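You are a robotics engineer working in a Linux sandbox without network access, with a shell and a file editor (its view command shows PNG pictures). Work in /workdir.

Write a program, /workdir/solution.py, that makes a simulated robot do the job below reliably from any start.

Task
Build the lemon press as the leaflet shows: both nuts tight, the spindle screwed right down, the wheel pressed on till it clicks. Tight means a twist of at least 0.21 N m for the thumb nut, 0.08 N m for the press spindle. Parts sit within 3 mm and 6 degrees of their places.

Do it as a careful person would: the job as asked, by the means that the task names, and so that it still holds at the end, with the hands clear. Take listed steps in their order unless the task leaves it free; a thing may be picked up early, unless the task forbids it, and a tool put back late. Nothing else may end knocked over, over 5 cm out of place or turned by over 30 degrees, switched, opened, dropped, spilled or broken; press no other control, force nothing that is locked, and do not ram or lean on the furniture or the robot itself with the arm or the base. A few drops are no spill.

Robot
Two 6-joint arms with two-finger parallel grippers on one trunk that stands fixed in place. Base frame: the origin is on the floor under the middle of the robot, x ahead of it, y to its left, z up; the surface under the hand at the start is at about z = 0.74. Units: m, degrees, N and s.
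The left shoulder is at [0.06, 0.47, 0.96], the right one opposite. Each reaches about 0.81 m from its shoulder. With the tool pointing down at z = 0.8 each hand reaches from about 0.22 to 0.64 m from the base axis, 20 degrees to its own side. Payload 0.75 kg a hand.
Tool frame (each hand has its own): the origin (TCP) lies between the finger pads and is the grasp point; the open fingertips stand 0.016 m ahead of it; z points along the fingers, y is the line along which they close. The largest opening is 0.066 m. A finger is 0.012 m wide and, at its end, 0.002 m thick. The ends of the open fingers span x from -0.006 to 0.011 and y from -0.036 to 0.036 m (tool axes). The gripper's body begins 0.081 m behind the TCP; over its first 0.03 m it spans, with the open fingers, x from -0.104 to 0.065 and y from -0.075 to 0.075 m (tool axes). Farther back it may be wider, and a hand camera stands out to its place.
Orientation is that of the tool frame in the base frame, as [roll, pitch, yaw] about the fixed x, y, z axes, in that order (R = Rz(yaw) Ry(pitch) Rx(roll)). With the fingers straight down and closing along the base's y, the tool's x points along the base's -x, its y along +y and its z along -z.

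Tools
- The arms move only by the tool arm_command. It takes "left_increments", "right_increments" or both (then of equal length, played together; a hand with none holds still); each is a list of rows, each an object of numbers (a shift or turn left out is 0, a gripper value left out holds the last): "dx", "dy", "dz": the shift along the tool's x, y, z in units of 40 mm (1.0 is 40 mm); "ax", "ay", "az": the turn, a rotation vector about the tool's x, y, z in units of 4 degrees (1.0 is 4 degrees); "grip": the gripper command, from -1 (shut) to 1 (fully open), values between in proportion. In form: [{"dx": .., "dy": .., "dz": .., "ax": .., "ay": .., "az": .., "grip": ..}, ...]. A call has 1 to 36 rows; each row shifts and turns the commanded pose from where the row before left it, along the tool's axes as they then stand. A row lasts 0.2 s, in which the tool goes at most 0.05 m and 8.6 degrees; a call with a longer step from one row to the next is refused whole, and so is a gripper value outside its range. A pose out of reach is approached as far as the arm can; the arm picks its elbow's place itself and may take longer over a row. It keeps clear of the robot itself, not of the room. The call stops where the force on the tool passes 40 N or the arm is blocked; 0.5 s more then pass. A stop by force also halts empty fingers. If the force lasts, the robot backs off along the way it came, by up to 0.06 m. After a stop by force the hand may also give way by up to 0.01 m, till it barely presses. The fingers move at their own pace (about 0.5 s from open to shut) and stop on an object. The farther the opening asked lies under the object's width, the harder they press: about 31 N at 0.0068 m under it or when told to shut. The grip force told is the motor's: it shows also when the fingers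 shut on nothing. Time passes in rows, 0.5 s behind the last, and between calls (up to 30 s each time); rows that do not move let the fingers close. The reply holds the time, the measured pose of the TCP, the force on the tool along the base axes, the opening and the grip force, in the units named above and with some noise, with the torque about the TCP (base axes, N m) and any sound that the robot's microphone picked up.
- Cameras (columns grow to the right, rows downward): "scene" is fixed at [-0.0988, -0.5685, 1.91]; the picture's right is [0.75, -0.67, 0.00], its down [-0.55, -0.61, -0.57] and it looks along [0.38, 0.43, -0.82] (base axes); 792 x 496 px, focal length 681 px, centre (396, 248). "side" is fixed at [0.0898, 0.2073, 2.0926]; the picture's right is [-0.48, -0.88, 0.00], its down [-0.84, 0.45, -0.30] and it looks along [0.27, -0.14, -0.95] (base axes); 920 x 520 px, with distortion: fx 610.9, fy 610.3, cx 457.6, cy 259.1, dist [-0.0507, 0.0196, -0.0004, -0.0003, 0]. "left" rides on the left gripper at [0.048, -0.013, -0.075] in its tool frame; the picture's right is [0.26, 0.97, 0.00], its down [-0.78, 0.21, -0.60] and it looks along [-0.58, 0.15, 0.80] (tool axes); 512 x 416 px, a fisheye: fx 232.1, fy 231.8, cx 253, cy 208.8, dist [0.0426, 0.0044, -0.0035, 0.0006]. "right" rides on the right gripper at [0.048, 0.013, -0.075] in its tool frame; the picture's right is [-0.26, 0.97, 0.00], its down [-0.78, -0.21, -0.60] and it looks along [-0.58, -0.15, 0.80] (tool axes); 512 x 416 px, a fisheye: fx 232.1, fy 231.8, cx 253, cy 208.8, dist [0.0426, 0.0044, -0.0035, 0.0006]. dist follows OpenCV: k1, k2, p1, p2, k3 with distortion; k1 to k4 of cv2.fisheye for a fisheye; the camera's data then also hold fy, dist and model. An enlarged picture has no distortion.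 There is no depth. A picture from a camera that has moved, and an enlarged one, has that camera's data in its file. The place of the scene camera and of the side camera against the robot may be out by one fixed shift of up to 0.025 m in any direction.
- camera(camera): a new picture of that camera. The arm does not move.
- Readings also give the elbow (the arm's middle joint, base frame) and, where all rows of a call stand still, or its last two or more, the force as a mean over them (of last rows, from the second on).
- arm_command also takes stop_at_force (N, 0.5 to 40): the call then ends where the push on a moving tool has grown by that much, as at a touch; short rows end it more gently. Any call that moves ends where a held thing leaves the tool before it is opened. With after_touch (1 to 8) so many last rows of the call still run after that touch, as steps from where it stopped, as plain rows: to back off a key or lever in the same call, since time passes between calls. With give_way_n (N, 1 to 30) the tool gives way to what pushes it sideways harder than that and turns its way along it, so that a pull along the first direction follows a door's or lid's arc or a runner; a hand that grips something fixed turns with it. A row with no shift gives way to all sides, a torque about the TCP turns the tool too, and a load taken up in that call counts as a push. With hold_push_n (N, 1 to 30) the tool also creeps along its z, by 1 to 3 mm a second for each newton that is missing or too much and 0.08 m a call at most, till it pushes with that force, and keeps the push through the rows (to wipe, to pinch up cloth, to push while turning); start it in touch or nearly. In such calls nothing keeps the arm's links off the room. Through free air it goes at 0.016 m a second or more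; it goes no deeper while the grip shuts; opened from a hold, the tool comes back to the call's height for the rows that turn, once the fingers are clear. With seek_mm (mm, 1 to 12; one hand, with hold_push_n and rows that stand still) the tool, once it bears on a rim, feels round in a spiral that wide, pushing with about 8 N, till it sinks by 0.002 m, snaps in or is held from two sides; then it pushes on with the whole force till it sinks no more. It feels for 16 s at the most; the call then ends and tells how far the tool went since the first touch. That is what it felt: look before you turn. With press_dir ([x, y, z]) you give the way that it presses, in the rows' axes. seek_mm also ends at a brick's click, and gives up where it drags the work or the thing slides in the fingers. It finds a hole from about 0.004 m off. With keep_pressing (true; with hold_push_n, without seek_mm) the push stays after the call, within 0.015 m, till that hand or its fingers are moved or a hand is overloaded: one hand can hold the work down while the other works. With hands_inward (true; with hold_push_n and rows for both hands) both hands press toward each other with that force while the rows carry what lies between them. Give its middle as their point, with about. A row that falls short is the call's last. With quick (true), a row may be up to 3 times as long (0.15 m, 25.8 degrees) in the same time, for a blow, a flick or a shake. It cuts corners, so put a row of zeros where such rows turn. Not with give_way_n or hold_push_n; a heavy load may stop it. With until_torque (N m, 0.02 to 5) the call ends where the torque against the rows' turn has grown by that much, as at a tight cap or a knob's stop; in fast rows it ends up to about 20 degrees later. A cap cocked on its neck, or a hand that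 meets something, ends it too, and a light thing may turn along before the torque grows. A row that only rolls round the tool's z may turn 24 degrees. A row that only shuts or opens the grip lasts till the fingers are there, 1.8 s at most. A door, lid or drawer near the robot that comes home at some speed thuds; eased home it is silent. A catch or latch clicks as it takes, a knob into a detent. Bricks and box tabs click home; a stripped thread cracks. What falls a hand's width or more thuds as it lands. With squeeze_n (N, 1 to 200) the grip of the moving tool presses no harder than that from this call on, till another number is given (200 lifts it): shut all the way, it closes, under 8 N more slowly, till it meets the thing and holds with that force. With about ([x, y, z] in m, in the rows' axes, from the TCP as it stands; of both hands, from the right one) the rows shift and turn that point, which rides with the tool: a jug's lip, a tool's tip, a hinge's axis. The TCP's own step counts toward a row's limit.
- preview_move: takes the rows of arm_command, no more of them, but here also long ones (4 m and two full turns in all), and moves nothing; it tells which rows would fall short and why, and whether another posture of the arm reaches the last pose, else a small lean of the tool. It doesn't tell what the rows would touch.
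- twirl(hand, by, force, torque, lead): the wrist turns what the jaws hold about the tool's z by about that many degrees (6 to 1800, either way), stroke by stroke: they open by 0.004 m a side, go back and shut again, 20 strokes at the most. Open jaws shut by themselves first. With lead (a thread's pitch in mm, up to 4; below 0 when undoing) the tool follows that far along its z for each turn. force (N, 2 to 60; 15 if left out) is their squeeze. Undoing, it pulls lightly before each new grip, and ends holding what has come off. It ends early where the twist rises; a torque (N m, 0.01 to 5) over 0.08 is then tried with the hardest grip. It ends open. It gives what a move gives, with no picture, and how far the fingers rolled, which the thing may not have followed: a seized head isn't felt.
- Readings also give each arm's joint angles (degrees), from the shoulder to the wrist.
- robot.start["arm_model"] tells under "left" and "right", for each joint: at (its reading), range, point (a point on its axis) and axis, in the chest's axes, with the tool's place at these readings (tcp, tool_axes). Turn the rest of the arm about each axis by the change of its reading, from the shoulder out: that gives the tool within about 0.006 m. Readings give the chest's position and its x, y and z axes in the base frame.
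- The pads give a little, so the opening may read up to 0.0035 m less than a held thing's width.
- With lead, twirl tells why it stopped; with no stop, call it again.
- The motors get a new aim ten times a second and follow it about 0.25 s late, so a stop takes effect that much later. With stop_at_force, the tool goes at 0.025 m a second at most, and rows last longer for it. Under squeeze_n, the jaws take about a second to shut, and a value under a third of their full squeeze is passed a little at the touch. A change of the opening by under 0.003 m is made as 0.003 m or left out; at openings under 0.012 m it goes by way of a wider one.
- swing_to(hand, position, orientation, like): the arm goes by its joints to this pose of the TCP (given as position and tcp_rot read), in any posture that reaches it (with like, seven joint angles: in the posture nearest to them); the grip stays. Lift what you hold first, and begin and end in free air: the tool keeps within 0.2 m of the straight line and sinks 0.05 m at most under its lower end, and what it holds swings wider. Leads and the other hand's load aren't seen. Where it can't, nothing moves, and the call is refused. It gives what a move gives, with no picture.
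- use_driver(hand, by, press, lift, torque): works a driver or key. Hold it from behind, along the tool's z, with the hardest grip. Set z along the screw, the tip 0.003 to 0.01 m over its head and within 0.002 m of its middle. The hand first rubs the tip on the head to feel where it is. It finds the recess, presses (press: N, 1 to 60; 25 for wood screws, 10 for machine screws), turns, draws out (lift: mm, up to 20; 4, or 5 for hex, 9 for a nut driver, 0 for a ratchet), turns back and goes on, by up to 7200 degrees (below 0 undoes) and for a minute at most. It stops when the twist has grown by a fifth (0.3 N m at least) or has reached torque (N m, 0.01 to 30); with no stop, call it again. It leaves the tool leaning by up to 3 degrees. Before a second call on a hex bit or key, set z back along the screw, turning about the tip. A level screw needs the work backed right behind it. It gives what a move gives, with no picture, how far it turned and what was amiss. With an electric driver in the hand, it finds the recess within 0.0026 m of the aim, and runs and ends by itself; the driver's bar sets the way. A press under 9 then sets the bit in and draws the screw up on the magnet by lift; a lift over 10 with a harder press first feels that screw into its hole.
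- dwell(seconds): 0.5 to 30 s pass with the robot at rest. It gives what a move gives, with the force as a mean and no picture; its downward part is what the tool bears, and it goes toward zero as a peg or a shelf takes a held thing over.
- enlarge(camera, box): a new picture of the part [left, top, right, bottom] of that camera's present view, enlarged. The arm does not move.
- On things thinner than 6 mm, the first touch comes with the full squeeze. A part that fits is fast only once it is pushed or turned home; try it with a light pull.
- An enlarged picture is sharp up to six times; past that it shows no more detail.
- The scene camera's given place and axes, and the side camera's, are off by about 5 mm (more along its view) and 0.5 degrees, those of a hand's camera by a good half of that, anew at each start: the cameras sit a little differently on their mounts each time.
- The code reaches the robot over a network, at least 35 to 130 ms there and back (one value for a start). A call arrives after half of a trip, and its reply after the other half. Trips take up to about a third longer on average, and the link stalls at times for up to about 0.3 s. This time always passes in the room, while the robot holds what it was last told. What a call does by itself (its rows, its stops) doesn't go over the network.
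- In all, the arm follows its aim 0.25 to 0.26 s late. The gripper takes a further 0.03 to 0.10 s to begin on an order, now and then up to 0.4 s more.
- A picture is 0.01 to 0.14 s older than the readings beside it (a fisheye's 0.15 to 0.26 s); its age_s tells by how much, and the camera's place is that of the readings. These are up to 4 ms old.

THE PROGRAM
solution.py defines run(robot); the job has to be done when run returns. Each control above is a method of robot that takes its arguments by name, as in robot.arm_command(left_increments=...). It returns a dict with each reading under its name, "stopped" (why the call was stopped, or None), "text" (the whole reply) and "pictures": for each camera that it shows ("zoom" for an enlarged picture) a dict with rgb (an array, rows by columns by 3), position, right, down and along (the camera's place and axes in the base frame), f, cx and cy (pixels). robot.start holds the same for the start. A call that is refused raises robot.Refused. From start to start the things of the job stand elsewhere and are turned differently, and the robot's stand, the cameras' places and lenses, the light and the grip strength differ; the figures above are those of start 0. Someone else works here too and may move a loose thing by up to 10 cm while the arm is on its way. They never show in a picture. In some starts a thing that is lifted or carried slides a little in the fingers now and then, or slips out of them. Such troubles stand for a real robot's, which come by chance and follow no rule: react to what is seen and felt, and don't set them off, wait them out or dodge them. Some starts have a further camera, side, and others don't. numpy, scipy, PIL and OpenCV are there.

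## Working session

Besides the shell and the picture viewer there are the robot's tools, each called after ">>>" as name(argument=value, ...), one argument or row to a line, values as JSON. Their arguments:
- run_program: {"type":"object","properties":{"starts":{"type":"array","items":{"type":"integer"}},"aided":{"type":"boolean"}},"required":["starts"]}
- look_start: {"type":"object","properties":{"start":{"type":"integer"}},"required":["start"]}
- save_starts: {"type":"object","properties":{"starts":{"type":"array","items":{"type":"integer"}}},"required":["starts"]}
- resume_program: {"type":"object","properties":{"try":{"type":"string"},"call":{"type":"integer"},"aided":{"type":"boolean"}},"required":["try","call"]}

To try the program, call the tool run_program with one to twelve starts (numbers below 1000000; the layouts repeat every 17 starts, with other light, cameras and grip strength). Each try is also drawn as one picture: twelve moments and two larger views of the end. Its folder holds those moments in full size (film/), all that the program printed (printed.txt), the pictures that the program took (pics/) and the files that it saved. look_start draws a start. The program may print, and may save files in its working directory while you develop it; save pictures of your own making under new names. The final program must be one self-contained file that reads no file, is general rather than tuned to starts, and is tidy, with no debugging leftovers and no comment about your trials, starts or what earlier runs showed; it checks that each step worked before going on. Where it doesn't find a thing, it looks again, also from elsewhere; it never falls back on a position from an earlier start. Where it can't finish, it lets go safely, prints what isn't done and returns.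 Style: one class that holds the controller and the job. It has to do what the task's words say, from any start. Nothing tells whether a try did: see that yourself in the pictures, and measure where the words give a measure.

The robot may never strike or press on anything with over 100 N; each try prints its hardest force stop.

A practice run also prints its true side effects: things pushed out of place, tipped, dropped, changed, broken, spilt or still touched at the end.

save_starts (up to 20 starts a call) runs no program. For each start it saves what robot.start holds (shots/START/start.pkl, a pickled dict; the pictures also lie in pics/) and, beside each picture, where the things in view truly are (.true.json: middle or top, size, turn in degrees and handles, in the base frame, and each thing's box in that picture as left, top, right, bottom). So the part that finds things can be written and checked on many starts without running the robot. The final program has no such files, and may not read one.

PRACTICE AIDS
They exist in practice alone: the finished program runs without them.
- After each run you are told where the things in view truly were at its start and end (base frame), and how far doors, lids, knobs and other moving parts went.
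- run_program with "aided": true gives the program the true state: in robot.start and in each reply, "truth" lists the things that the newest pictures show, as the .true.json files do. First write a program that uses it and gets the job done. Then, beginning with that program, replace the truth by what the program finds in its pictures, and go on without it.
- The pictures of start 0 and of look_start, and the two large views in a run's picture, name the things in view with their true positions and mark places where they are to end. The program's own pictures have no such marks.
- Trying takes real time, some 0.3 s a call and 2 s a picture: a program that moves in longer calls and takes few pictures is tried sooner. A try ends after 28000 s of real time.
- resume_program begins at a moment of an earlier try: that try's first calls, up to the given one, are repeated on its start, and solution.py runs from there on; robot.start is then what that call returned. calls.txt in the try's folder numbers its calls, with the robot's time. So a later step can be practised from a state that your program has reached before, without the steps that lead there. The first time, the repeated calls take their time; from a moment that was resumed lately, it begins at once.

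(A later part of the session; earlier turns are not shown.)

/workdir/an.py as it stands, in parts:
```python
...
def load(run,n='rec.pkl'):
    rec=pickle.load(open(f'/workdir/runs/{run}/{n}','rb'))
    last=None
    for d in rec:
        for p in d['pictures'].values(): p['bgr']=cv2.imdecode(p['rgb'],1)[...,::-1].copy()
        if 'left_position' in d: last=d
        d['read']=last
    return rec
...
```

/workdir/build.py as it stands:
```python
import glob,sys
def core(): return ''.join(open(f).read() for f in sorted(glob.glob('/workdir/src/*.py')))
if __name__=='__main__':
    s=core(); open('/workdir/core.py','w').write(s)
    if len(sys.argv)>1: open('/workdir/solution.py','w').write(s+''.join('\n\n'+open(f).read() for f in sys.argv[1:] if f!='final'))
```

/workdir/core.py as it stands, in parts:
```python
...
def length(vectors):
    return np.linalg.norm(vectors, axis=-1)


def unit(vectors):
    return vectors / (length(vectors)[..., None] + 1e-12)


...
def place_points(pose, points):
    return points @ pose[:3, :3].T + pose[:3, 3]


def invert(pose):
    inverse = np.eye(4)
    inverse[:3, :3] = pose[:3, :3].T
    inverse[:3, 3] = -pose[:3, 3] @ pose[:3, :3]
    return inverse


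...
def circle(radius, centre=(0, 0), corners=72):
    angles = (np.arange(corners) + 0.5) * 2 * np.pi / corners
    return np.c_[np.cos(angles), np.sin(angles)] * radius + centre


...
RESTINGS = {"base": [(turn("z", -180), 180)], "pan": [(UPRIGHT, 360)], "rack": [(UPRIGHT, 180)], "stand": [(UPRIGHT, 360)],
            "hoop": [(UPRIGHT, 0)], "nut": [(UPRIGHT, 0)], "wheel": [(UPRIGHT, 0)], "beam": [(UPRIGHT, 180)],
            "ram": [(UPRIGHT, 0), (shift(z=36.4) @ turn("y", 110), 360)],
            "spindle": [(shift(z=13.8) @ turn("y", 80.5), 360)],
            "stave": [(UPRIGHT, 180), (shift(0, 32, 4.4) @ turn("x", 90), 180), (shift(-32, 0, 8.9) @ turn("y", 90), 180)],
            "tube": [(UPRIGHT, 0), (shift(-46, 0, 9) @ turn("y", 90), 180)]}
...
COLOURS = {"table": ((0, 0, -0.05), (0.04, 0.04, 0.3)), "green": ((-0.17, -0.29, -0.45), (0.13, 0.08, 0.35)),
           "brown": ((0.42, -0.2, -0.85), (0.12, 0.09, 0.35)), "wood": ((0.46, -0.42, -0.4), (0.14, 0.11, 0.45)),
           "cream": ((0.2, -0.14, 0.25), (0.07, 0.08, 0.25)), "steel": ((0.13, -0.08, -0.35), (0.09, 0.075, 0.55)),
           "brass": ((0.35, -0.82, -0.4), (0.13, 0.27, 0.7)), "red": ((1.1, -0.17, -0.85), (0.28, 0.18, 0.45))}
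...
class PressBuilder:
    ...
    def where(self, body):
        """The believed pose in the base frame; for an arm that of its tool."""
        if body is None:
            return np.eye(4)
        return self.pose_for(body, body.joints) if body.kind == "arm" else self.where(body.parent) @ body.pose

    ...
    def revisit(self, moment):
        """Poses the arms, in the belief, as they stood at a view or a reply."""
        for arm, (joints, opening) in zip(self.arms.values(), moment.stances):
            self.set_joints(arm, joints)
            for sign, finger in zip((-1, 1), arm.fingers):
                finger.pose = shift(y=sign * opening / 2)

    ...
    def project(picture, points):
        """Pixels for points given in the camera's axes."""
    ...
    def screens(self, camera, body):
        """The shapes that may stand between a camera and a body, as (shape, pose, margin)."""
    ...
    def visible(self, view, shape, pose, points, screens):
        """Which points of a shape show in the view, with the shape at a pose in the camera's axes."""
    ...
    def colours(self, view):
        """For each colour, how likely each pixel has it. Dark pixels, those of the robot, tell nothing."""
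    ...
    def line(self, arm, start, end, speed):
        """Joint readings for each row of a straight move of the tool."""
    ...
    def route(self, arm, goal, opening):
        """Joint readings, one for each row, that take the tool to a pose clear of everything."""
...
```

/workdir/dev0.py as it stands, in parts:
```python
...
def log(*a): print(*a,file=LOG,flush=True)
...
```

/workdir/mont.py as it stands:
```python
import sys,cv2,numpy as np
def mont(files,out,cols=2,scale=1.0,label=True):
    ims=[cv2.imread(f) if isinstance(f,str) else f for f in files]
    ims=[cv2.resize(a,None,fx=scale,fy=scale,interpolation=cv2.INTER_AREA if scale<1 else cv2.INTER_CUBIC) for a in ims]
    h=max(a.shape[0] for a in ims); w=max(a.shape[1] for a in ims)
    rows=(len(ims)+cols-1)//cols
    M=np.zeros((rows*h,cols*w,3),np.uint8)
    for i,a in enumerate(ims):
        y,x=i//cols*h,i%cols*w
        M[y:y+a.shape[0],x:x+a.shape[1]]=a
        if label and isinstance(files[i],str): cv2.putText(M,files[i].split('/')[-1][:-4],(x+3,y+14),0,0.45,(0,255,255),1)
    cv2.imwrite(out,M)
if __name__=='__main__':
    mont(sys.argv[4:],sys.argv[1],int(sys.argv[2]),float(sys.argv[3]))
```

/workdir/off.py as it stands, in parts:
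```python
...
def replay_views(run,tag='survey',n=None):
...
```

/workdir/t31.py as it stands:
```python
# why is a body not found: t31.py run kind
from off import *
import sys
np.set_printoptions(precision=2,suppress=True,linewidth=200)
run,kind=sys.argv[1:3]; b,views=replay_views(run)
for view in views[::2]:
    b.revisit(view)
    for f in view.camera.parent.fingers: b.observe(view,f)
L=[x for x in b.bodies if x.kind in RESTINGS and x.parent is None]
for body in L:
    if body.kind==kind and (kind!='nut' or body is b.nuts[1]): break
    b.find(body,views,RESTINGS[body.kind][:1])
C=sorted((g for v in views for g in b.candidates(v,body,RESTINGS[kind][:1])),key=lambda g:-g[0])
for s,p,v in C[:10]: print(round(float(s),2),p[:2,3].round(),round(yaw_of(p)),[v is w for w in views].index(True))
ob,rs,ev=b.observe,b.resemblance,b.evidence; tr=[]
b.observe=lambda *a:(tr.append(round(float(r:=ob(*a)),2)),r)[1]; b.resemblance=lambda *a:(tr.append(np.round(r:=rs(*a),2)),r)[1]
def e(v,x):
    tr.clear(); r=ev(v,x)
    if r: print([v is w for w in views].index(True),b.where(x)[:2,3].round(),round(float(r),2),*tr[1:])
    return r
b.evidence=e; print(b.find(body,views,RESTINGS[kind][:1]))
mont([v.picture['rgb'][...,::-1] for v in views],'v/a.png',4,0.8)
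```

>>> run_program(
  starts=[1,3,4,5,6,7,8,10,12,14,15,16],
)

```text
start 1: the program ran to its end; ended at 1141 s after 802 calls; force stops 0; side effects: none; picture: runs/017_start1/film.png
truly, at the start (base frame, m): press base middle [0.467, 0.124, 0.808], turned -87.0 degrees; juice pan middle [0.346, -0.124, 0.75], turned 103.0 degrees; stave middle [0.296, 0.436, 0.777], turned -94.0 degrees; stave middle [0.294, 0.402, 0.777], turned -94.0 degrees; stave middle [0.292, 0.368, 0.777], turned -94.0 degrees; stave middle [0.289, 0.334, 0.777], turned -94.0 degrees; stave middle [0.287, 0.3, 0.777], turned -94.0 degrees; stave middle [0.348, 0.432, 0.777], turned -94.0 degrees; stave middle [0.346, 0.398, 0.777], turned -94.0 degrees; stave middle [0.344, 0.364, 0.777], turned -94.0 degrees; stave middle [0.341, 0.33, 0.777], turned -94.0 degrees; stave middle [0.339, 0.297, 0.777], turned -94.0 degrees; spacer tube middle [0.591, -0.131, 0.792], turned -89.0 degrees; spacer tube middle [0.592, -0.186, 0.792], turned -89.0 degrees; hoop middle [0.483, 0.375, 0.747], turned -80.0 degrees; press ram middle [0.625, 0.464, 0.774], turned 156.0 degrees
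truly, at the end (base frame, m): press base middle [0.335, 0.022, 0.808], turned -94.0 degrees; juice pan middle [0.323, 0.022, 0.762], turned -94.0 degrees; stave middle [0.366, -0.004, 0.788], turned -130.0 degrees; stave middle [0.345, -0.018, 0.788], turned -166.0 degrees; stave middle [0.321, -0.016, 0.788], turned -24.0 degrees; stave middle [0.301, 0.001, 0.788], turned -59.0 degrees; stave middle [0.296, 0.024, 0.788], turned -95.0 degrees; stave middle [0.305, 0.047, 0.788], turned -130.0 degrees; stave middle [0.326, 0.06, 0.788], turned -166.0 degrees; stave middle [0.351, 0.059, 0.788], turned -22.0 degrees; stave middle [0.37, 0.043, 0.788], turned -56.0 degrees; stave middle [0.376, 0.019, 0.788], turned -94.0 degrees; spacer tube middle [0.343, 0.115, 0.798], turned -64.0 degrees; spacer tube middle [0.329, -0.071, 0.798], turned -64.0 degrees; hoop middle [0.336, 0.021, 0.815], turned -141.0 degrees; press ram middle [0.337, 0.02, 0.802], turned 97.0 degrees
EXC fit_spindle Trouble('no hand can take the spindle where it belongs')
real 3020 robot 1140.9

start 3: the program ran to its end; ended at 144 s after 61 calls; force stops 0; side effects: press nut1 is still touched; picture: runs/017_start3/film.png
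truly, at the start (base frame, m): press base middle [0.457, 0.071, 0.808], turned -97.0 degrees; juice pan middle [0.404, -0.213, 0.75], turned -60.0 degrees; stave middle [0.304, 0.418, 0.777], turned -86.0 degrees; stave middle [0.306, 0.384, 0.777], turned -86.0 degrees; stave middle [0.309, 0.35, 0.777], turned -86.0 degrees; stave middle [0.311, 0.316, 0.777], turned -86.0 degrees; stave middle [0.313, 0.282, 0.777], turned -86.0 degrees; stave middle [0.356, 0.421, 0.777], turned -86.0 degrees; stave middle [0.358, 0.387, 0.777], turned -86.0 degrees; stave middle [0.36, 0.353, 0.777], turned -86.0 degrees; stave middle [0.363, 0.319, 0.777], turned -86.0 degrees; stave middle [0.365, 0.286, 0.777], turned -86.0 degrees; spacer tube middle [0.647, -0.189, 0.792], turned -61.0 degrees; spacer tube middle [0.674, -0.237, 0.792], turned -61.0 degrees; hoop middle [0.489, 0.261, 0.747], turned -92.0 degrees; press ram middle [0.476, 0.422, 0.774], turned 33.0 degrees
truly, at the end (base frame, m): press base middle [0.457, 0.071, 0.808], turned -97.0 degrees; juice pan middle [0.404, -0.213, 0.75], turned -60.0 degrees; stave middle [0.304, 0.418, 0.777], turned -86.0 degrees; stave middle [0.306, 0.384, 0.777], turned -86.0 degrees; stave middle [0.309, 0.35, 0.777], turned -86.0 degrees; stave middle [0.311, 0.316, 0.777], turned -86.0 degrees; stave middle [0.313, 0.282, 0.777], turned -86.0 degrees; stave middle [0.356, 0.421, 0.777], turned -86.0 degrees; stave middle [0.358, 0.387, 0.777], turned -86.0 degrees; stave middle [0.36, 0.353, 0.777], turned -86.0 degrees; stave middle [0.363, 0.319, 0.777], turned -86.0 degrees; stave middle [0.365, 0.286, 0.777], turned -86.0 degrees; spacer tube middle [0.647, -0.189, 0.792], turned -61.0 degrees; spacer tube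 middle [0.674, -0.237, 0.792], turned -61.0 degrees; hoop middle [0.489, 0.261, 0.747], turned -92.0 degrees; press ram middle [0.476, 0.422, 0.774], turned 33.0 degrees
EXC draw_base_near Trouble('no hand can take the nut where it belongs')
real 325 robot 104.2

start 4: the program ran to its end; ended at 1369 s after 924 calls; force stops 0; side effects: none; picture: runs/017_start4/film.png
truly, at the start (base frame, m): press base middle [0.474, 0.136, 0.808], turned -90.0 degrees; juice pan middle [0.476, -0.103, 0.75], turned 92.0 degrees; stave middle [0.352, 0.448, 0.777], turned -65.0 degrees; stave middle [0.367, 0.417, 0.777], turned -65.0 degrees; stave middle [0.382, 0.387, 0.777], turned -65.0 degrees; stave middle [0.396, 0.356, 0.777], turned -65.0 degrees; stave middle [0.411, 0.325, 0.777], turned -65.0 degrees; stave middle [0.399, 0.47, 0.777], turned -65.0 degrees; stave middle [0.414, 0.44, 0.777], turned -65.0 degrees; stave middle [0.429, 0.409, 0.777], turned -65.0 degrees; stave middle [0.443, 0.378, 0.777], turned -65.0 degrees; stave middle [0.458, 0.347, 0.777], turned -65.0 degrees; spacer tube middle [0.645, -0.156, 0.792], turned -70.0 degrees; spacer tube middle [0.663, -0.207, 0.792], turned -70.0 degrees; hoop middle [0.561, 0.321, 0.747], turned -94.0 degrees; press ram middle [0.576, 0.445, 0.774], turned 66.0 degrees
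truly, at the end (base frame, m): press base middle [0.377, 0.052, 0.808], turned -94.0 degrees; juice pan middle [0.363, 0.053, 0.762], turned -94.0 degrees; stave middle [0.407, 0.026, 0.788], turned -130.0 degrees; stave middle [0.386, 0.013, 0.788], turned 14.0 degrees; stave middle [0.361, 0.015, 0.788], turned -22.0 degrees; stave middle [0.343, 0.031, 0.788], turned -58.0 degrees; stave middle [0.336, 0.055, 0.788], turned -94.0 degrees; stave middle [0.346, 0.078, 0.788], turned -130.0 degrees; stave middle [0.367, 0.09, 0.788], turned 14.0 degrees; stave middle [0.392, 0.089, 0.788], turned -23.0 degrees; stave middle [0.411, 0.073, 0.788], turned -58.0 degrees; stave middle [0.416, 0.049, 0.788], turned -94.0 degrees; spacer tube middle [0.383, 0.145, 0.798], turned -20.0 degrees; spacer tube middle [0.37, -0.04, 0.798], turned -49.0 degrees; hoop middle [0.377, 0.053, 0.815], turned -128.0 degrees; press ram middle [0.378, 0.051, 0.802], turned 23.0 degrees
DONE
real 2090 robot 1368.9

start 5: the program ran to its end; ended at 90 s after 42 calls; force stops 0; side effects: none; picture: runs/017_start5/film.png
truly, at the start (base frame, m): press base middle [0.446, 0.052, 0.808], turned -87.0 degrees; juice pan middle [0.362, -0.186, 0.75], turned -92.0 degrees; stave middle [0.355, 0.379, 0.777], turned -90.0 degrees; stave middle [0.355, 0.345, 0.777], turned -90.0 degrees; stave middle [0.354, 0.311, 0.777], turned -90.0 degrees; stave middle [0.354, 0.277, 0.777], turned -90.0 degrees; stave middle [0.354, 0.243, 0.777], turned -90.0 degrees; stave middle [0.407, 0.379, 0.777], turned -90.0 degrees; stave middle [0.407, 0.345, 0.777], turned -90.0 degrees; stave middle [0.406, 0.311, 0.777], turned -90.0 degrees; stave middle [0.406, 0.277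, 0.777], turned -90.0 degrees; stave middle [0.406, 0.243, 0.777], turned -90.0 degrees; spacer tube middle [0.666, -0.169, 0.792], turned -90.0 degrees; spacer tube middle [0.666, -0.224, 0.792], turned -90.0 degrees; hoop middle [0.506, 0.256, 0.747], turned 83.0 degrees; press ram middle [0.567, 0.446, 0.774], turned 46.0 degrees
truly, at the end (base frame, m): press base middle [0.446, 0.052, 0.808], turned -87.0 degrees; juice pan middle [0.362, -0.186, 0.75], turned -92.0 degrees; stave middle [0.355, 0.379, 0.777], turned -90.0 degrees; stave middle [0.355, 0.345, 0.777], turned -90.0 degrees; stave middle [0.354, 0.311, 0.777], turned -90.0 degrees; stave middle [0.354, 0.277, 0.777], turned -90.0 degrees; stave middle [0.354, 0.243, 0.777], turned -90.0 degrees; stave middle [0.407, 0.379, 0.777], turned -90.0 degrees; stave middle [0.407, 0.345, 0.777], turned -90.0 degrees; stave middle [0.406, 0.311, 0.777], turned -90.0 degrees; stave middle [0.406, 0.277, 0.777], turned -90.0 degrees; stave middle [0.406, 0.243, 0.777], turned -90.0 degrees; spacer tube middle [0.666, -0.169, 0.792], turned -90.0 degrees; spacer tube middle [0.666, -0.224, 0.792], turned -90.0 degrees; hoop middle [0.506, 0.256, 0.747], turned 83.0 degrees; press ram middle [0.567, 0.446, 0.774], turned 46.0 degrees
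EXC survey Trouble('not found: nut')
real 223 robot 90.0

start 6: the program ran to its end; ended at 2190 s after 1470 calls; force stops 0; side effects: none; picture: runs/017_start6/film.png
truly, at the start (base frame, m): press base middle [0.513, -0.034, 0.808], turned -87.0 degrees; juice pan middle [0.423, -0.256, 0.75], turned -76.0 degrees; stave middle [0.348, 0.265, 0.777], turned -89.0 degrees; stave middle [0.349, 0.231, 0.777], turned -89.0 degrees; stave middle [0.35, 0.197, 0.777], turned -89.0 degrees; stave middle [0.35, 0.163, 0.777], turned -89.0 degrees; stave middle [0.351, 0.129, 0.777], turned -89.0 degrees; stave middle [0.4, 0.267, 0.777], turned -89.0 degrees; stave middle [0.401, 0.233, 0.777], turned -89.0 degrees; stave middle [0.402, 0.199, 0.777], turned -89.0 degrees; stave middle [0.402, 0.165, 0.777], turned -89.0 degrees; stave middle [0.403, 0.131, 0.777], turned -89.0 degrees; spacer tube middle [0.661, -0.319, 0.792], turned -94.0 degrees; spacer tube middle [0.657, -0.374, 0.792], turned -94.0 degrees; hoop middle [0.532, 0.188, 0.747], turned -63.0 degrees; press ram middle [0.628, 0.332, 0.774], turned -6.0 degrees
truly, at the end (base frame, m): press base middle [0.347, -0.023, 0.808], turned -91.0 degrees; juice pan middle [0.335, -0.023, 0.762], turned -91.0 degrees; stave middle [0.38, -0.047, 0.788], turned -127.0 degrees; stave middle [0.36, -0.061, 0.788], turned -163.0 degrees; stave middle [0.335, -0.061, 0.788], turned -19.0 degrees; stave middle [0.316, -0.046, 0.788], turned -55.0 degrees; stave middle [0.308, -0.023, 0.788], turned -91.0 degrees; stave middle [0.316, 0.001, 0.788], turned -127.0 degrees; stave middle [0.337, 0.016, 0.788], turned 17.0 degrees; stave middle [0.361, 0.015, 0.788], turned -19.0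 degrees; stave middle [0.381, 0.0, 0.788], turned -55.0 degrees; stave middle [0.388, -0.024, 0.788], turned -92.0 degrees; spacer tube middle [0.348, 0.07, 0.798], turned -41.0 degrees; spacer tube middle [0.346, -0.116, 0.798], turned -46.0 degrees; hoop middle [0.348, -0.023, 0.815], turned -100.0 degrees; press ram middle [0.35, -0.022, 0.802], turned -56.0 degrees
EXC fit_spindle Trouble('the spindle does not come to its stop')
real 3207 robot 2189.6

start 7: the program ran to its end; ended at 85 s after 42 calls; force stops 0; side effects: none; picture: runs/017_start7/film.png
truly, at the start (base frame, m): press base middle [0.5, 0.007, 0.808], turned -97.0 degrees; juice pan middle [0.376, -0.239, 0.75], turned 91.0 degrees; stave middle [0.375, 0.343, 0.777], turned -88.0 degrees; stave middle [0.377, 0.309, 0.777], turned -88.0 degrees; stave middle [0.378, 0.276, 0.777], turned -88.0 degrees; stave middle [0.379, 0.242, 0.777], turned -88.0 degrees; stave middle [0.381, 0.208, 0.777], turned -88.0 degrees; stave middle [0.427, 0.345, 0.777], turned -88.0 degrees; stave middle [0.429, 0.311, 0.777], turned -88.0 degrees; stave middle [0.43, 0.278, 0.777], turned -88.0 degrees; stave middle [0.431, 0.244, 0.777], turned -88.0 degrees; stave middle [0.432, 0.21, 0.777], turned -88.0 degrees; spacer tube middle [0.71, -0.204, 0.792], turned -104.0 degrees; spacer tube middle [0.697, -0.257, 0.792], turned -104.0 degrees; hoop middle [0.551, 0.238, 0.747], turned -83.0 degrees; press ram middle [0.622, 0.36, 0.774], turned -75.0 degrees
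truly, at the end (base frame, m): press base middle [0.5, 0.007, 0.808], turned -97.0 degrees; juice pan middle [0.376, -0.239, 0.75], turned 91.0 degrees; stave middle [0.375, 0.343, 0.777], turned -88.0 degrees; stave middle [0.377, 0.309, 0.777], turned -88.0 degrees; stave middle [0.378, 0.276, 0.777], turned -88.0 degrees; stave middle [0.379, 0.242, 0.777], turned -88.0 degrees; stave middle [0.381, 0.208, 0.777], turned -88.0 degrees; stave middle [0.427, 0.345, 0.777], turned -88.0 degrees; stave middle [0.429, 0.311, 0.777], turned -88.0 degrees; stave middle [0.43, 0.278, 0.777], turned -88.0 degrees; stave middle [0.431, 0.244, 0.777], turned -88.0 degrees; stave middle [0.432, 0.21, 0.777], turned -88.0 degrees; spacer tube middle [0.71, -0.204, 0.792], turned -104.0 degrees; spacer tube middle [0.697, -0.257, 0.792], turned -104.0 degrees; hoop middle [0.551, 0.238, 0.747], turned -83.0 degrees; press ram middle [0.622, 0.36, 0.774], turned -75.0 degrees
EXC survey Trouble('not found: nut')
real 198 robot 85.1

start 8: the program ran to its end; ended at 1414 s after 933 calls; force stops 0; side effects: none; picture: runs/017_start8/film.png
truly, at the start (base frame, m): press base middle [0.461, 0.17, 0.808], turned -105.0 degrees; juice pan middle [0.347, -0.054, 0.75], turned 91.0 degrees; stave middle [0.295, 0.481, 0.777], turned -79.0 degrees; stave middle [0.302, 0.447, 0.777], turned -79.0 degrees; stave middle [0.308, 0.414, 0.777], turned -79.0 degrees; stave middle [0.315, 0.381, 0.777], turned -79.0 degrees; stave middle [0.321, 0.347, 0.777], turned -79.0 degrees; stave middle [0.346, 0.491, 0.777], turned -79.0 degrees; stave middle [0.353, 0.457, 0.777], turned -79.0 degrees; stave middle [0.359, 0.424, 0.777], turned -79.0 degrees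; stave middle [0.366, 0.391, 0.777], turned -79.0 degrees; stave middle [0.372, 0.357, 0.777], turned -79.0 degrees; spacer tube middle [0.601, -0.063, 0.792], turned -86.0 degrees; spacer tube middle [0.605, -0.118, 0.792], turned -86.0 degrees; hoop middle [0.491, 0.394, 0.747], turned -77.0 degrees; press ram middle [0.573, 0.518, 0.774], turned -55.0 degrees
truly, at the end (base frame, m): press base middle [0.324, 0.013, 0.808], turned -95.0 degrees; juice pan middle [0.31, 0.015, 0.762], turned -95.0 degrees; stave middle [0.353, -0.013, 0.788], turned -131.0 degrees; stave middle [0.332, -0.026, 0.788], turned -167.0 degrees; stave middle [0.308, -0.023, 0.788], turned -24.0 degrees; stave middle [0.289, -0.007, 0.788], turned -60.0 degrees; stave middle [0.284, 0.017, 0.788], turned -95.0 degrees; stave middle [0.293, 0.04, 0.788], turned -131.0 degrees; stave middle [0.314, 0.053, 0.788], turned -168.0 degrees; stave middle [0.339, 0.05, 0.788], turned -24.0 degrees; stave middle [0.357, 0.034, 0.788], turned -59.0 degrees; stave middle [0.363, 0.01, 0.788], turned -95.0 degrees; spacer tube middle [0.332, 0.105, 0.798], turned -65.0 degrees; spacer tube middle [0.315, -0.079, 0.798], turned -50.0 degrees; hoop middle [0.324, 0.014, 0.815], turned -128.0 degrees; press ram middle [0.324, 0.012, 0.802], turned -120.0 degrees
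DONE
real 2105 robot 1413.7

start 10: the program ran to its end; ended at 581 s after 401 calls; force stops 0; side effects: press ram is still touched; picture: runs/017_start10/film.png
truly, at the start (base frame, m): press base middle [0.469, -0.024, 0.808], turned -85.0 degrees; juice pan middle [0.363, -0.296, 0.75], turned -9.0 degrees; stave middle [0.302, 0.31, 0.777], turned -88.0 degrees; stave middle [0.303, 0.276, 0.777], turned -88.0 degrees; stave middle [0.304, 0.242, 0.777], turned -88.0 degrees; stave middle [0.305, 0.208, 0.777], turned -88.0 degrees; stave middle [0.307, 0.174, 0.777], turned -88.0 degrees; stave middle [0.354, 0.312, 0.777], turned -88.0 degrees; stave middle [0.355, 0.278, 0.777], turned -88.0 degrees; stave middle [0.356, 0.244, 0.777], turned -88.0 degrees; stave middle [0.357, 0.21, 0.777], turned -88.0 degrees; stave middle [0.359, 0.176, 0.777], turned -88.0 degrees; spacer tube middle [0.595, -0.249, 0.792], turned -90.0 degrees; spacer tube middle [0.594, -0.304, 0.792], turned -90.0 degrees; hoop middle [0.5, 0.178, 0.747], turned -103.0 degrees; press ram middle [0.671, 0.284, 0.774], turned 153.0 degrees
truly, at the end (base frame, m): press base middle [0.334, 0.007, 0.808], turned -89.0 degrees; juice pan middle [0.321, 0.007, 0.762], turned -89.0 degrees; stave middle [0.366, -0.016, 0.788], turned -126.0 degrees; stave middle [0.347, -0.03, 0.788], turned 19.0 degrees; stave middle [0.322, -0.031, 0.788], turned -17.0 degrees; stave middle [0.302, -0.017, 0.788], turned -53.0 degrees; stave middle [0.294, 0.007, 0.788], turned -89.0 degrees; stave middle [0.301, 0.03, 0.788], turned -125.0 degrees; stave middle [0.321, 0.045, 0.788], turned 19.0 degrees; stave middle [0.345, 0.043, 0.788], turned -17.0 degrees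; stave middle [0.366, 0.031, 0.788], turned -53.0 degrees; stave middle [0.374, 0.007, 0.788], turned -89.0 degrees; spacer tube middle [0.595, -0.249, 0.792], turned -90.0 degrees; spacer tube middle [0.594, -0.304, 0.792], turned -90.0 degrees; hoop middle [0.334, 0.007, 0.816], turned -131.0 degrees; press ram middle [0.664, 0.257, 0.795], turned 166.0 degrees
EXC fit_ram Trouble('there is no clear way for the hand')
real 925 robot 567.4

start 12: the program ran to its end; ended at 90 s after 42 calls; force stops 0; side effects: none; picture: runs/017_start12/film.png
truly, at the start (base frame, m): press base middle [0.471, 0.071, 0.808], turned -100.0 degrees; juice pan middle [0.367, -0.226, 0.75], turned -104.0 degrees; stave middle [0.337, 0.378, 0.777], turned -90.0 degrees; stave middle [0.337, 0.344, 0.777], turned -90.0 degrees; stave middle [0.337, 0.31, 0.777], turned -90.0 degrees; stave middle [0.337, 0.276, 0.777], turned -90.0 degrees; stave middle [0.337, 0.242, 0.777], turned -90.0 degrees; stave middle [0.389, 0.378, 0.777], turned -90.0 degrees; stave middle [0.389, 0.344, 0.777], turned -90.0 degrees; stave middle [0.389, 0.31, 0.777], turned -90.0 degrees; stave middle [0.389, 0.276, 0.777], turned -90.0 degrees; stave middle [0.389, 0.242, 0.777], turned -90.0 degrees; spacer tube middle [0.678, -0.172, 0.792], turned -115.0 degrees; spacer tube middle [0.655, -0.222, 0.792], turned -115.0 degrees; hoop middle [0.506, 0.287, 0.747], turned 96.0 degrees; press ram middle [0.435, 0.451, 0.774], turned 93.0 degrees
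truly, at the end (base frame, m): press base middle [0.471, 0.071, 0.808], turned -100.0 degrees; juice pan middle [0.367, -0.226, 0.75], turned -104.0 degrees; stave middle [0.337, 0.378, 0.777], turned -90.0 degrees; stave middle [0.337, 0.344, 0.777], turned -90.0 degrees; stave middle [0.337, 0.31, 0.777], turned -90.0 degrees; stave middle [0.337, 0.276, 0.777], turned -90.0 degrees; stave middle [0.337, 0.242, 0.777], turned -90.0 degrees; stave middle [0.389, 0.378, 0.777], turned -90.0 degrees; stave middle [0.389, 0.344, 0.777], turned -90.0 degrees; stave middle [0.389, 0.31, 0.777], turned -90.0 degrees; stave middle [0.389, 0.276, 0.777], turned -90.0 degrees; stave middle [0.389, 0.242, 0.777], turned -90.0 degrees; spacer tube middle [0.678, -0.172, 0.792], turned -115.0 degrees; spacer tube middle [0.655, -0.222, 0.792], turned -115.0 degrees; hoop middle [0.506, 0.287, 0.747], turned 96.0 degrees; press ram middle [0.435, 0.451, 0.774], turned 93.0 degrees
EXC survey Trouble('not found: spindle')
real 220 robot 89.4

start 14: the program ran to its end; ended at 88 s after 42 calls; force stops 0; side effects: none; picture: runs/017_start14/film.png
truly, at the start (base frame, m): press base middle [0.468, 0.051, 0.808], turned -84.0 degrees; juice pan middle [0.363, -0.174, 0.75], turned -90.0 degrees; stave middle [0.323, 0.414, 0.777], turned -100.0 degrees; stave middle [0.317, 0.38, 0.777], turned -100.0 degrees; stave middle [0.311, 0.347, 0.777], turned -100.0 degrees; stave middle [0.306, 0.313, 0.777], turned -100.0 degrees; stave middle [0.3, 0.28, 0.777], turned -100.0 degrees; stave middle [0.374, 0.405, 0.777], turned -100.0 degrees; stave middle [0.369, 0.371, 0.777], turned -100.0 degrees; stave middle [0.363, 0.338, 0.777], turned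 -100.0 degrees; stave middle [0.357, 0.304, 0.777], turned -100.0 degrees; stave middle [0.351, 0.271, 0.777], turned -100.0 degrees; spacer tube middle [0.599, -0.201, 0.792], turned -85.0 degrees; spacer tube middle [0.604, -0.256, 0.792], turned -85.0 degrees; hoop middle [0.473, 0.296, 0.747], turned -167.0 degrees; press ram middle [0.651, 0.397, 0.774], turned 5.0 degrees
truly, at the end (base frame, m): press base middle [0.468, 0.051, 0.808], turned -84.0 degrees; juice pan middle [0.363, -0.174, 0.75], turned -90.0 degrees; stave middle [0.323, 0.414, 0.777], turned -100.0 degrees; stave middle [0.317, 0.38, 0.777], turned -100.0 degrees; stave middle [0.311, 0.347, 0.777], turned -100.0 degrees; stave middle [0.306, 0.313, 0.777], turned -100.0 degrees; stave middle [0.3, 0.28, 0.777], turned -100.0 degrees; stave middle [0.374, 0.405, 0.777], turned -100.0 degrees; stave middle [0.369, 0.371, 0.777], turned -100.0 degrees; stave middle [0.363, 0.338, 0.777], turned -100.0 degrees; stave middle [0.357, 0.304, 0.777], turned -100.0 degrees; stave middle [0.351, 0.271, 0.777], turned -100.0 degrees; spacer tube middle [0.599, -0.201, 0.792], turned -85.0 degrees; spacer tube middle [0.604, -0.256, 0.792], turned -85.0 degrees; hoop middle [0.473, 0.296, 0.747], turned -167.0 degrees; press ram middle [0.651, 0.397, 0.774], turned 5.0 degrees
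EXC survey Trouble('not found: spindle')
real 229 robot 88.0

start 15: the program ran to its end; ended at 85 s after 42 calls; force stops 0; side effects: none; picture: runs/017_start15/film.png
truly, at the start (base frame, m): press base middle [0.431, -0.021, 0.808], turned -84.0 degrees; juice pan middle [0.369, -0.267, 0.75], turned -96.0 degrees; stave middle [0.333, 0.301, 0.777], turned -105.0 degrees; stave middle [0.324, 0.268, 0.777], turned -105.0 degrees; stave middle [0.315, 0.236, 0.777], turned -105.0 degrees; stave middle [0.306, 0.203, 0.777], turned -105.0 degrees; stave middle [0.297, 0.17, 0.777], turned -105.0 degrees; stave middle [0.383, 0.288, 0.777], turned -105.0 degrees; stave middle [0.374, 0.255, 0.777], turned -105.0 degrees; stave middle [0.365, 0.222, 0.777], turned -105.0 degrees; stave middle [0.356, 0.189, 0.777], turned -105.0 degrees; stave middle [0.347, 0.156, 0.777], turned -105.0 degrees; spacer tube middle [0.69, -0.242, 0.792], turned -76.0 degrees; spacer tube middle [0.704, -0.295, 0.792], turned -76.0 degrees; hoop middle [0.482, 0.204, 0.747], turned -93.0 degrees; press ram middle [0.525, 0.327, 0.774], turned -170.0 degrees
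truly, at the end (base frame, m): press base middle [0.431, -0.021, 0.808], turned -84.0 degrees; juice pan middle [0.369, -0.267, 0.75], turned -96.0 degrees; stave middle [0.333, 0.301, 0.777], turned -105.0 degrees; stave middle [0.324, 0.268, 0.777], turned -105.0 degrees; stave middle [0.315, 0.236, 0.777], turned -105.0 degrees; stave middle [0.306, 0.203, 0.777], turned -105.0 degrees; stave middle [0.297, 0.17, 0.777], turned -105.0 degrees; stave middle [0.383, 0.288, 0.777], turned -105.0 degrees; stave middle [0.374, 0.255, 0.777], turned -105.0 degrees; stave middle [0.365, 0.222, 0.777], turned -105.0 degrees; stave middle [0.356, 0.189, 0.777], turned -105.0 degrees; stave middle [0.347, 0.156, 0.777], turned -105.0 degrees; spacer tube middle [0.69, -0.242, 0.792], turned -76.0 degrees; spacer tube middle [0.704, -0.295, 0.792], turned -76.0 degrees; hoop middle [0.482, 0.204, 0.747], turned -93.0 degrees; press ram middle [0.525, 0.327, 0.774], turned -170.0 degrees
EXC survey Trouble('not found: nut')
real 186 robot 85.2

start 16: the program ran to its end; ended at 88 s after 42 calls; force stops 0; side effects: none; picture: runs/017_start16/film.png
truly, at the start (base frame, m): press base middle [0.46, 0.122, 0.808], turned 100.0 degrees; juice pan middle [0.373, -0.131, 0.75], turned 141.0 degrees; stave middle [0.29, 0.435, 0.777], turned -78.0 degrees; stave middle [0.297, 0.402, 0.777], turned -78.0 degrees; stave middle [0.304, 0.369, 0.777], turned -78.0 degrees; stave middle [0.311, 0.335, 0.777], turned -78.0 degrees; stave middle [0.318, 0.302, 0.777], turned -78.0 degrees; stave middle [0.341, 0.446, 0.777], turned -78.0 degrees; stave middle [0.348, 0.413, 0.777], turned -78.0 degrees; stave middle [0.355, 0.379, 0.777], turned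 -78.0 degrees; stave middle [0.362, 0.346, 0.777], turned -78.0 degrees; stave middle [0.369, 0.313, 0.777], turned -78.0 degrees; spacer tube middle [0.596, -0.113, 0.792], turned -87.0 degrees; spacer tube middle [0.599, -0.167, 0.792], turned -87.0 degrees; hoop middle [0.487, 0.374, 0.747], turned -93.0 degrees; press ram middle [0.558, 0.493, 0.774], turned -107.0 degrees
truly, at the end (base frame, m): press base middle [0.46, 0.122, 0.808], turned 100.0 degrees; juice pan middle [0.373, -0.131, 0.75], turned 141.0 degrees; stave middle [0.29, 0.435, 0.777], turned -78.0 degrees; stave middle [0.297, 0.402, 0.777], turned -78.0 degrees; stave middle [0.304, 0.369, 0.777], turned -78.0 degrees; stave middle [0.311, 0.335, 0.777], turned -78.0 degrees; stave middle [0.318, 0.302, 0.777], turned -78.0 degrees; stave middle [0.341, 0.446, 0.777], turned -78.0 degrees; stave middle [0.348, 0.413, 0.777], turned -78.0 degrees; stave middle [0.355, 0.379, 0.777], turned -78.0 degrees; stave middle [0.362, 0.346, 0.777], turned -78.0 degrees; stave middle [0.369, 0.313, 0.777], turned -78.0 degrees; spacer tube middle [0.596, -0.113, 0.792], turned -87.0 degrees; spacer tube middle [0.599, -0.167, 0.792], turned -87.0 degrees; hoop middle [0.487, 0.374, 0.747], turned -93.0 degrees; press ram middle [0.558, 0.493, 0.774], turned -107.0 degrees
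EXC survey Trouble('not found: nut')
real 220 robot 87.7
```

```bash
cd /workdir
export OMP_NUM_THREADS=1; (python3 t31.py 017_start7 nut > v/o2.txt & sleep 8; python3 t31.py 017_start5 nut > v/o1.txt; wait); head -40 v/o1.txt; echo; head -40 v/o2.txt; grep -h find runs/017_start{5,7}/log.txt | cut -c1-110 | grep "nut"
```

```text
0.79 [289. 111.] 0 7
0.72 [ 506. -201.] 0 15
0.72 [ 505. -206.] 0 17
0.72 [ 505. -201.] 0 6
0.71 [ 505. -197.] 0 14
0.67 [ 432. -512.] 0 16
0.66 [ 503. -196.] 0 5
0.66 [ 431. -504.] 0 15
0.65 [ 505. -207.] 0 7
0.64 [ 433. -511.] 0 4
15 [ 505. -200.] 0.13 0.56 [1.   0.61 0.86]
4 [ 505. -200.] -0.26 0.4 [1.   0.42 0.68]
5 [ 505. -200.] -0.28 0.0 [1.   0.51 0.72]
6 [ 504. -201.] 0.12 0.59 [1.   0.58 0.85]
7 [ 504. -202.] 0.1 0.65 [0.9  0.58 0.81]
12 [ 503. -203.] 0.09 0.52 [1.   0.67 0.82]
13 [ 503. -203.] -0.24 0.42 [1.   0.48 0.64]
14 [ 503. -202.] 0.07 0.51 [1.   0.63 0.82]
17 [ 503. -202.] -0.29 0.54 [1.   0.49 0.74]
16 [ 432. -512.] -0.29 0.43 [1.   0.68 0.31]
3 [300. -27.] 0.04 0.68 [1.   0.51 0.9 ]
7 [300. -27.] -0.32 0.89 [1.   0.13 0.59]
0 [483. 400.] -0.29 0.0 [1.   0.   0.94]
1 [483. 400.] -0.34 0.0 [1.   0.   0.94]
2 [483. 400.] -0.27 0.0 [1.   0.   0.94]
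8 [483. 400.] -0.33 0.0 [1.   0.   0.94]
9 [483. 400.] -0.36 0.0 [1.   0.   0.94]
11 [483. 400.] -0.29 0.0 [1.   0.   0.94]
False

0.82 [335.  31.] 0 7
0.78 [334. -26.] 0 15
0.78 [333.  27.] 0 10
0.68 [335. -29.] 0 7
0.67 [ 626. -448.] 0 6
0.67 [ 478. -553.] 0 16
0.66 [ 627. -445.] 0 14
0.66 [ 471. -572.] 0 4
0.66 [ 471. -572.] 0 13
0.65 [ 477. -550.] 0 14
15 [334. -27.] 0.28 0.72 [0.68 0.85 0.94]
3 [334. -27.] -0.31 0.66 [1.   0.33 0.9 ]
7 [334. -28.] 0.1 0.59 [1.   0.57 0.84]
4 [ 626. -448.] -0.23 0.63 [1.   0.5  0.86]
5 [ 626. -448.] -0.27 0.44 [1.   0.41 0.73]
13 [ 626. -448.] -0.26 0.43 [1.   0.56 0.79]
14 [ 626. -448.] -0.28 0.43 [1.   0.59 0.82]
15 [ 626. -448.] -0.14 0.6 [0.78 0.22 0.69]
16 [ 478. -553.] -0.26 0.0 [1.   0.74 0.39]
4 [ 471. -572.] -0.25 0.42 [1.   0.68 0.41]
False
 [20] find nut -> True [289.3 108.9 740.   -0.    0.    0. ] 
 [20] find nut -> False [    0.     0. -5000.     0.     0.     0.] 
 [42] find nut -> False [    0.     0. -5000.     0.     0.     0.] cpu1.9
 [20] find nut -> True [333.9  31.1 740.    0.    0.    0. ] 
 [20] find nut -> False [    0.     0. -5000.     0.     0.     0.] 
 [42] find nut -> False [    0.     0. -5000.     0.     0.     0.] cpu1.6
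```

View /workdir/v/a.png

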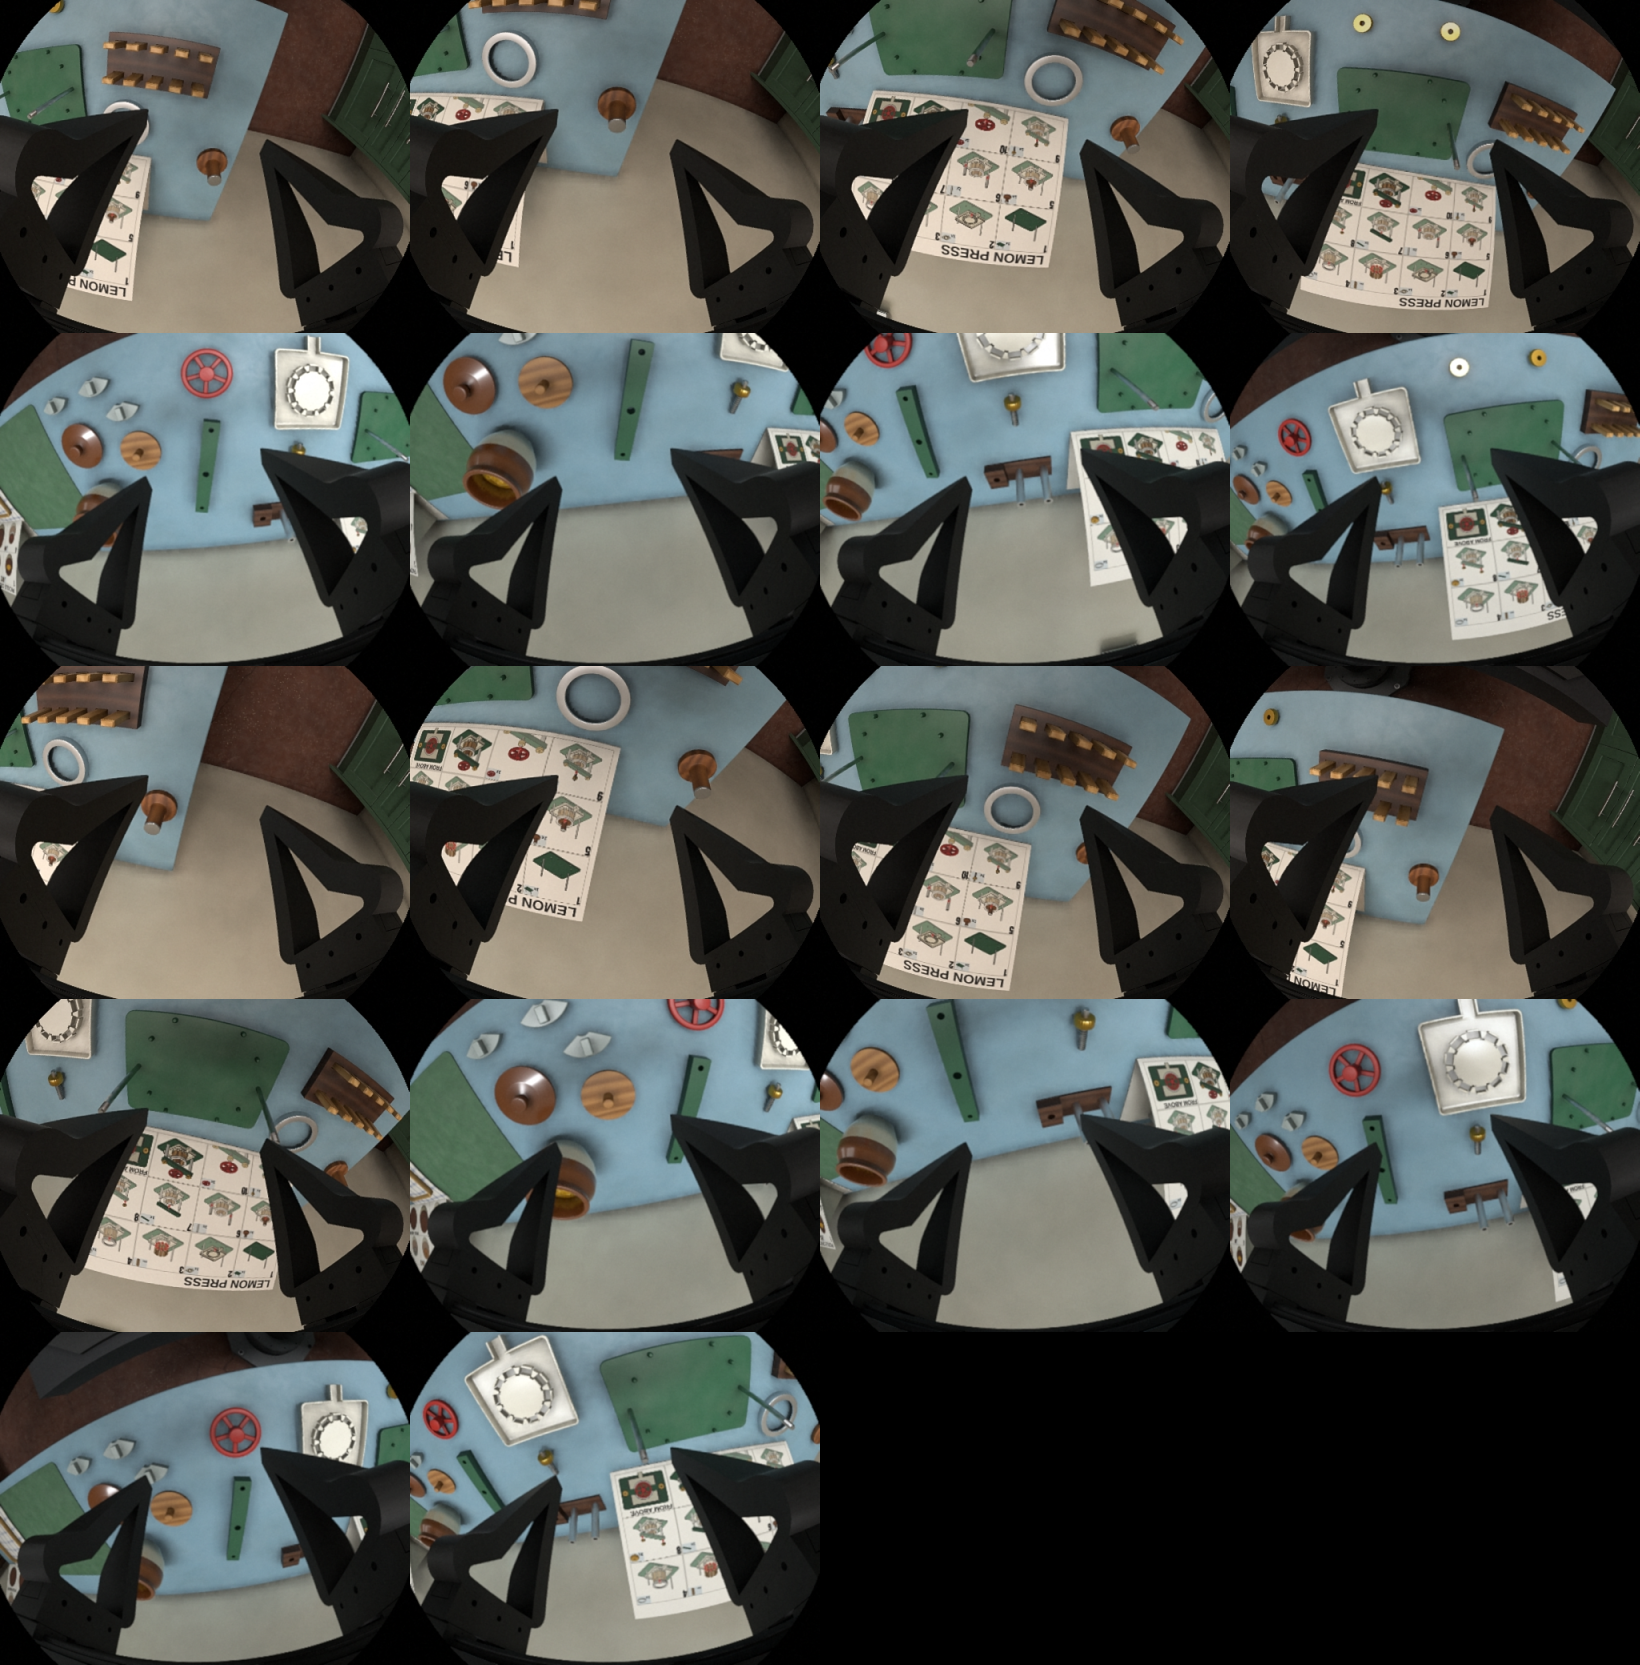

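```bash
cd /workdir && cat plot.py | head -30; cat > t32.py <<'E'
# colour samples from survey views, using the belief after the survey
from off import *
import glob,sys
sets=[(r.split('/')[1],r) for r in glob.glob('runs/017_*/after_survey*')]+[(f'010_start{k}',f'lay/{k}.pkl') for k in (0,2,3,4,5,6,7,8)]
D={}
for run,pk in sets[int(sys.argv[1])::2]:
    b,views=replay_views(run); b.__dict__.update(pickle.load(open(pk,'rb')))
    for v in views:
        v.camera=b.arms[v.camera.parent.side].camera; b.revisit(v); b.colours(v)
        im=np.log(v.image+8); F=np.dstack([im[...,0]-im[...,1],im[...,2]-im[...,1],im[...,1]])-v.camera.parent.table_colour
        for body in b.bodies:
            if body.kind not in RESTINGS or body.kind=='stave' and body is not b.staves[0]: continue
            pose=invert(b.where(v.camera))@b.where(body); sh=body.shape
            if length(pose[:3,3])>470: continue
            f=np.flatnonzero(np.sum(unit(invert(pose)[:3,3]-sh.skin)*sh.normals,axis=1)>.35); f=f[::max(1,len(f)//60)]
            f=f[b.visible(v,sh,pose,sh.skin[f],b.screens(v.camera,body))]
            if len(f)<15: continue
            u=np.int32(b.project(v.picture,place_points(pose,sh.skin[f]))+.5)
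            for name in set(sh.colours[f]): m=sh.colours[f]==name; D.setdefault((str(name),body.kind),[]).append(F[u[m,1],u[m,0]])
pickle.dump(D,open(f'v/col{sys.argv[1]}.pkl','wb'))
E
export OMP_NUM_THREADS=1; python3 t32.py 0 & sleep 1; python3 t32.py 1; wait; cat > t33.py <<'E'
import pickle,numpy as np,cv2
from mont import mont
from core import COLOURS
D={}
for i in (0,1):
    for k,v in pickle.load(open(f'v/col{i}.pkl','rb')).items(): D.setdefault(k,[]).extend(v)
ims=[]
for k in sorted(D):
    X=np.vstack(D[k]); X=X[np.random.permutation(len(X))[:3000]]; im=np.full((200,400,3),255,np.uint8)
    px=lambda x,o:(int(o+100+x[0]*60-(40 if o==0 else -40)),int(70-x[1]*55))
    for a,o in((0,0),(1,200)):
        cv2.line(im,px((0,-3),o),px((0,2),o),(200,200,200)); cv2.line(im,px((-1,0),o),px((1,0),o),(200,200,200))
        for x in X: u=px((x[a],x[2]),o); cv2.circle(im,u,0,(0,0,0))
        m,s=COLOURS[k[0]]; cv2.ellipse(im,px((m[a],m[2]),o),(int(120*s[a]),int(110*s[2])),0,0,360,(0,0,255))
    cv2.putText(im,' '.join(k),(3,195),0,.5,(255,0,0)); ims.append(im)
mont(ims,'v/a.png',4,1)
E
python3 t33.py
```

```text
import cv2,numpy as np
def scat(x,y,c=None,t='',W=260,H=200):
    im=np.full((H,W,3),255,np.uint8); x=np.asarray(x,float);y=np.asarray(y,float)
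    if len(x)==0: return im
    a,b,p,q=x.min(),x.max()+1e-9,y.min(),y.max()+1e-9
    for i in range(len(x)):
        v=0 if c is None else float(np.clip(c[i],-1,1)); col=(int(128-127*v),60,int(128+127*v))
        cv2.circle(im,(int(36+(x[i]-a)/(b-a)*(W-44)),int(H-18-(y[i]-p)/(q-p)*(H-38))),2,col,-1)
    for s,o in((t,(40,11)),(f'{q:.2f}',(0,22)),(f'{p:.2f}',(0,H-16)),(f'{a:.2f}',(30,H-3)),(f'{b:.2f}',(W-40,H-3))): cv2.putText(im,s,o,0,.36,(0,0,0),1)
    cv2.rectangle(im,(0,0),(W-1,H-1),(200,200,200)); return im
```

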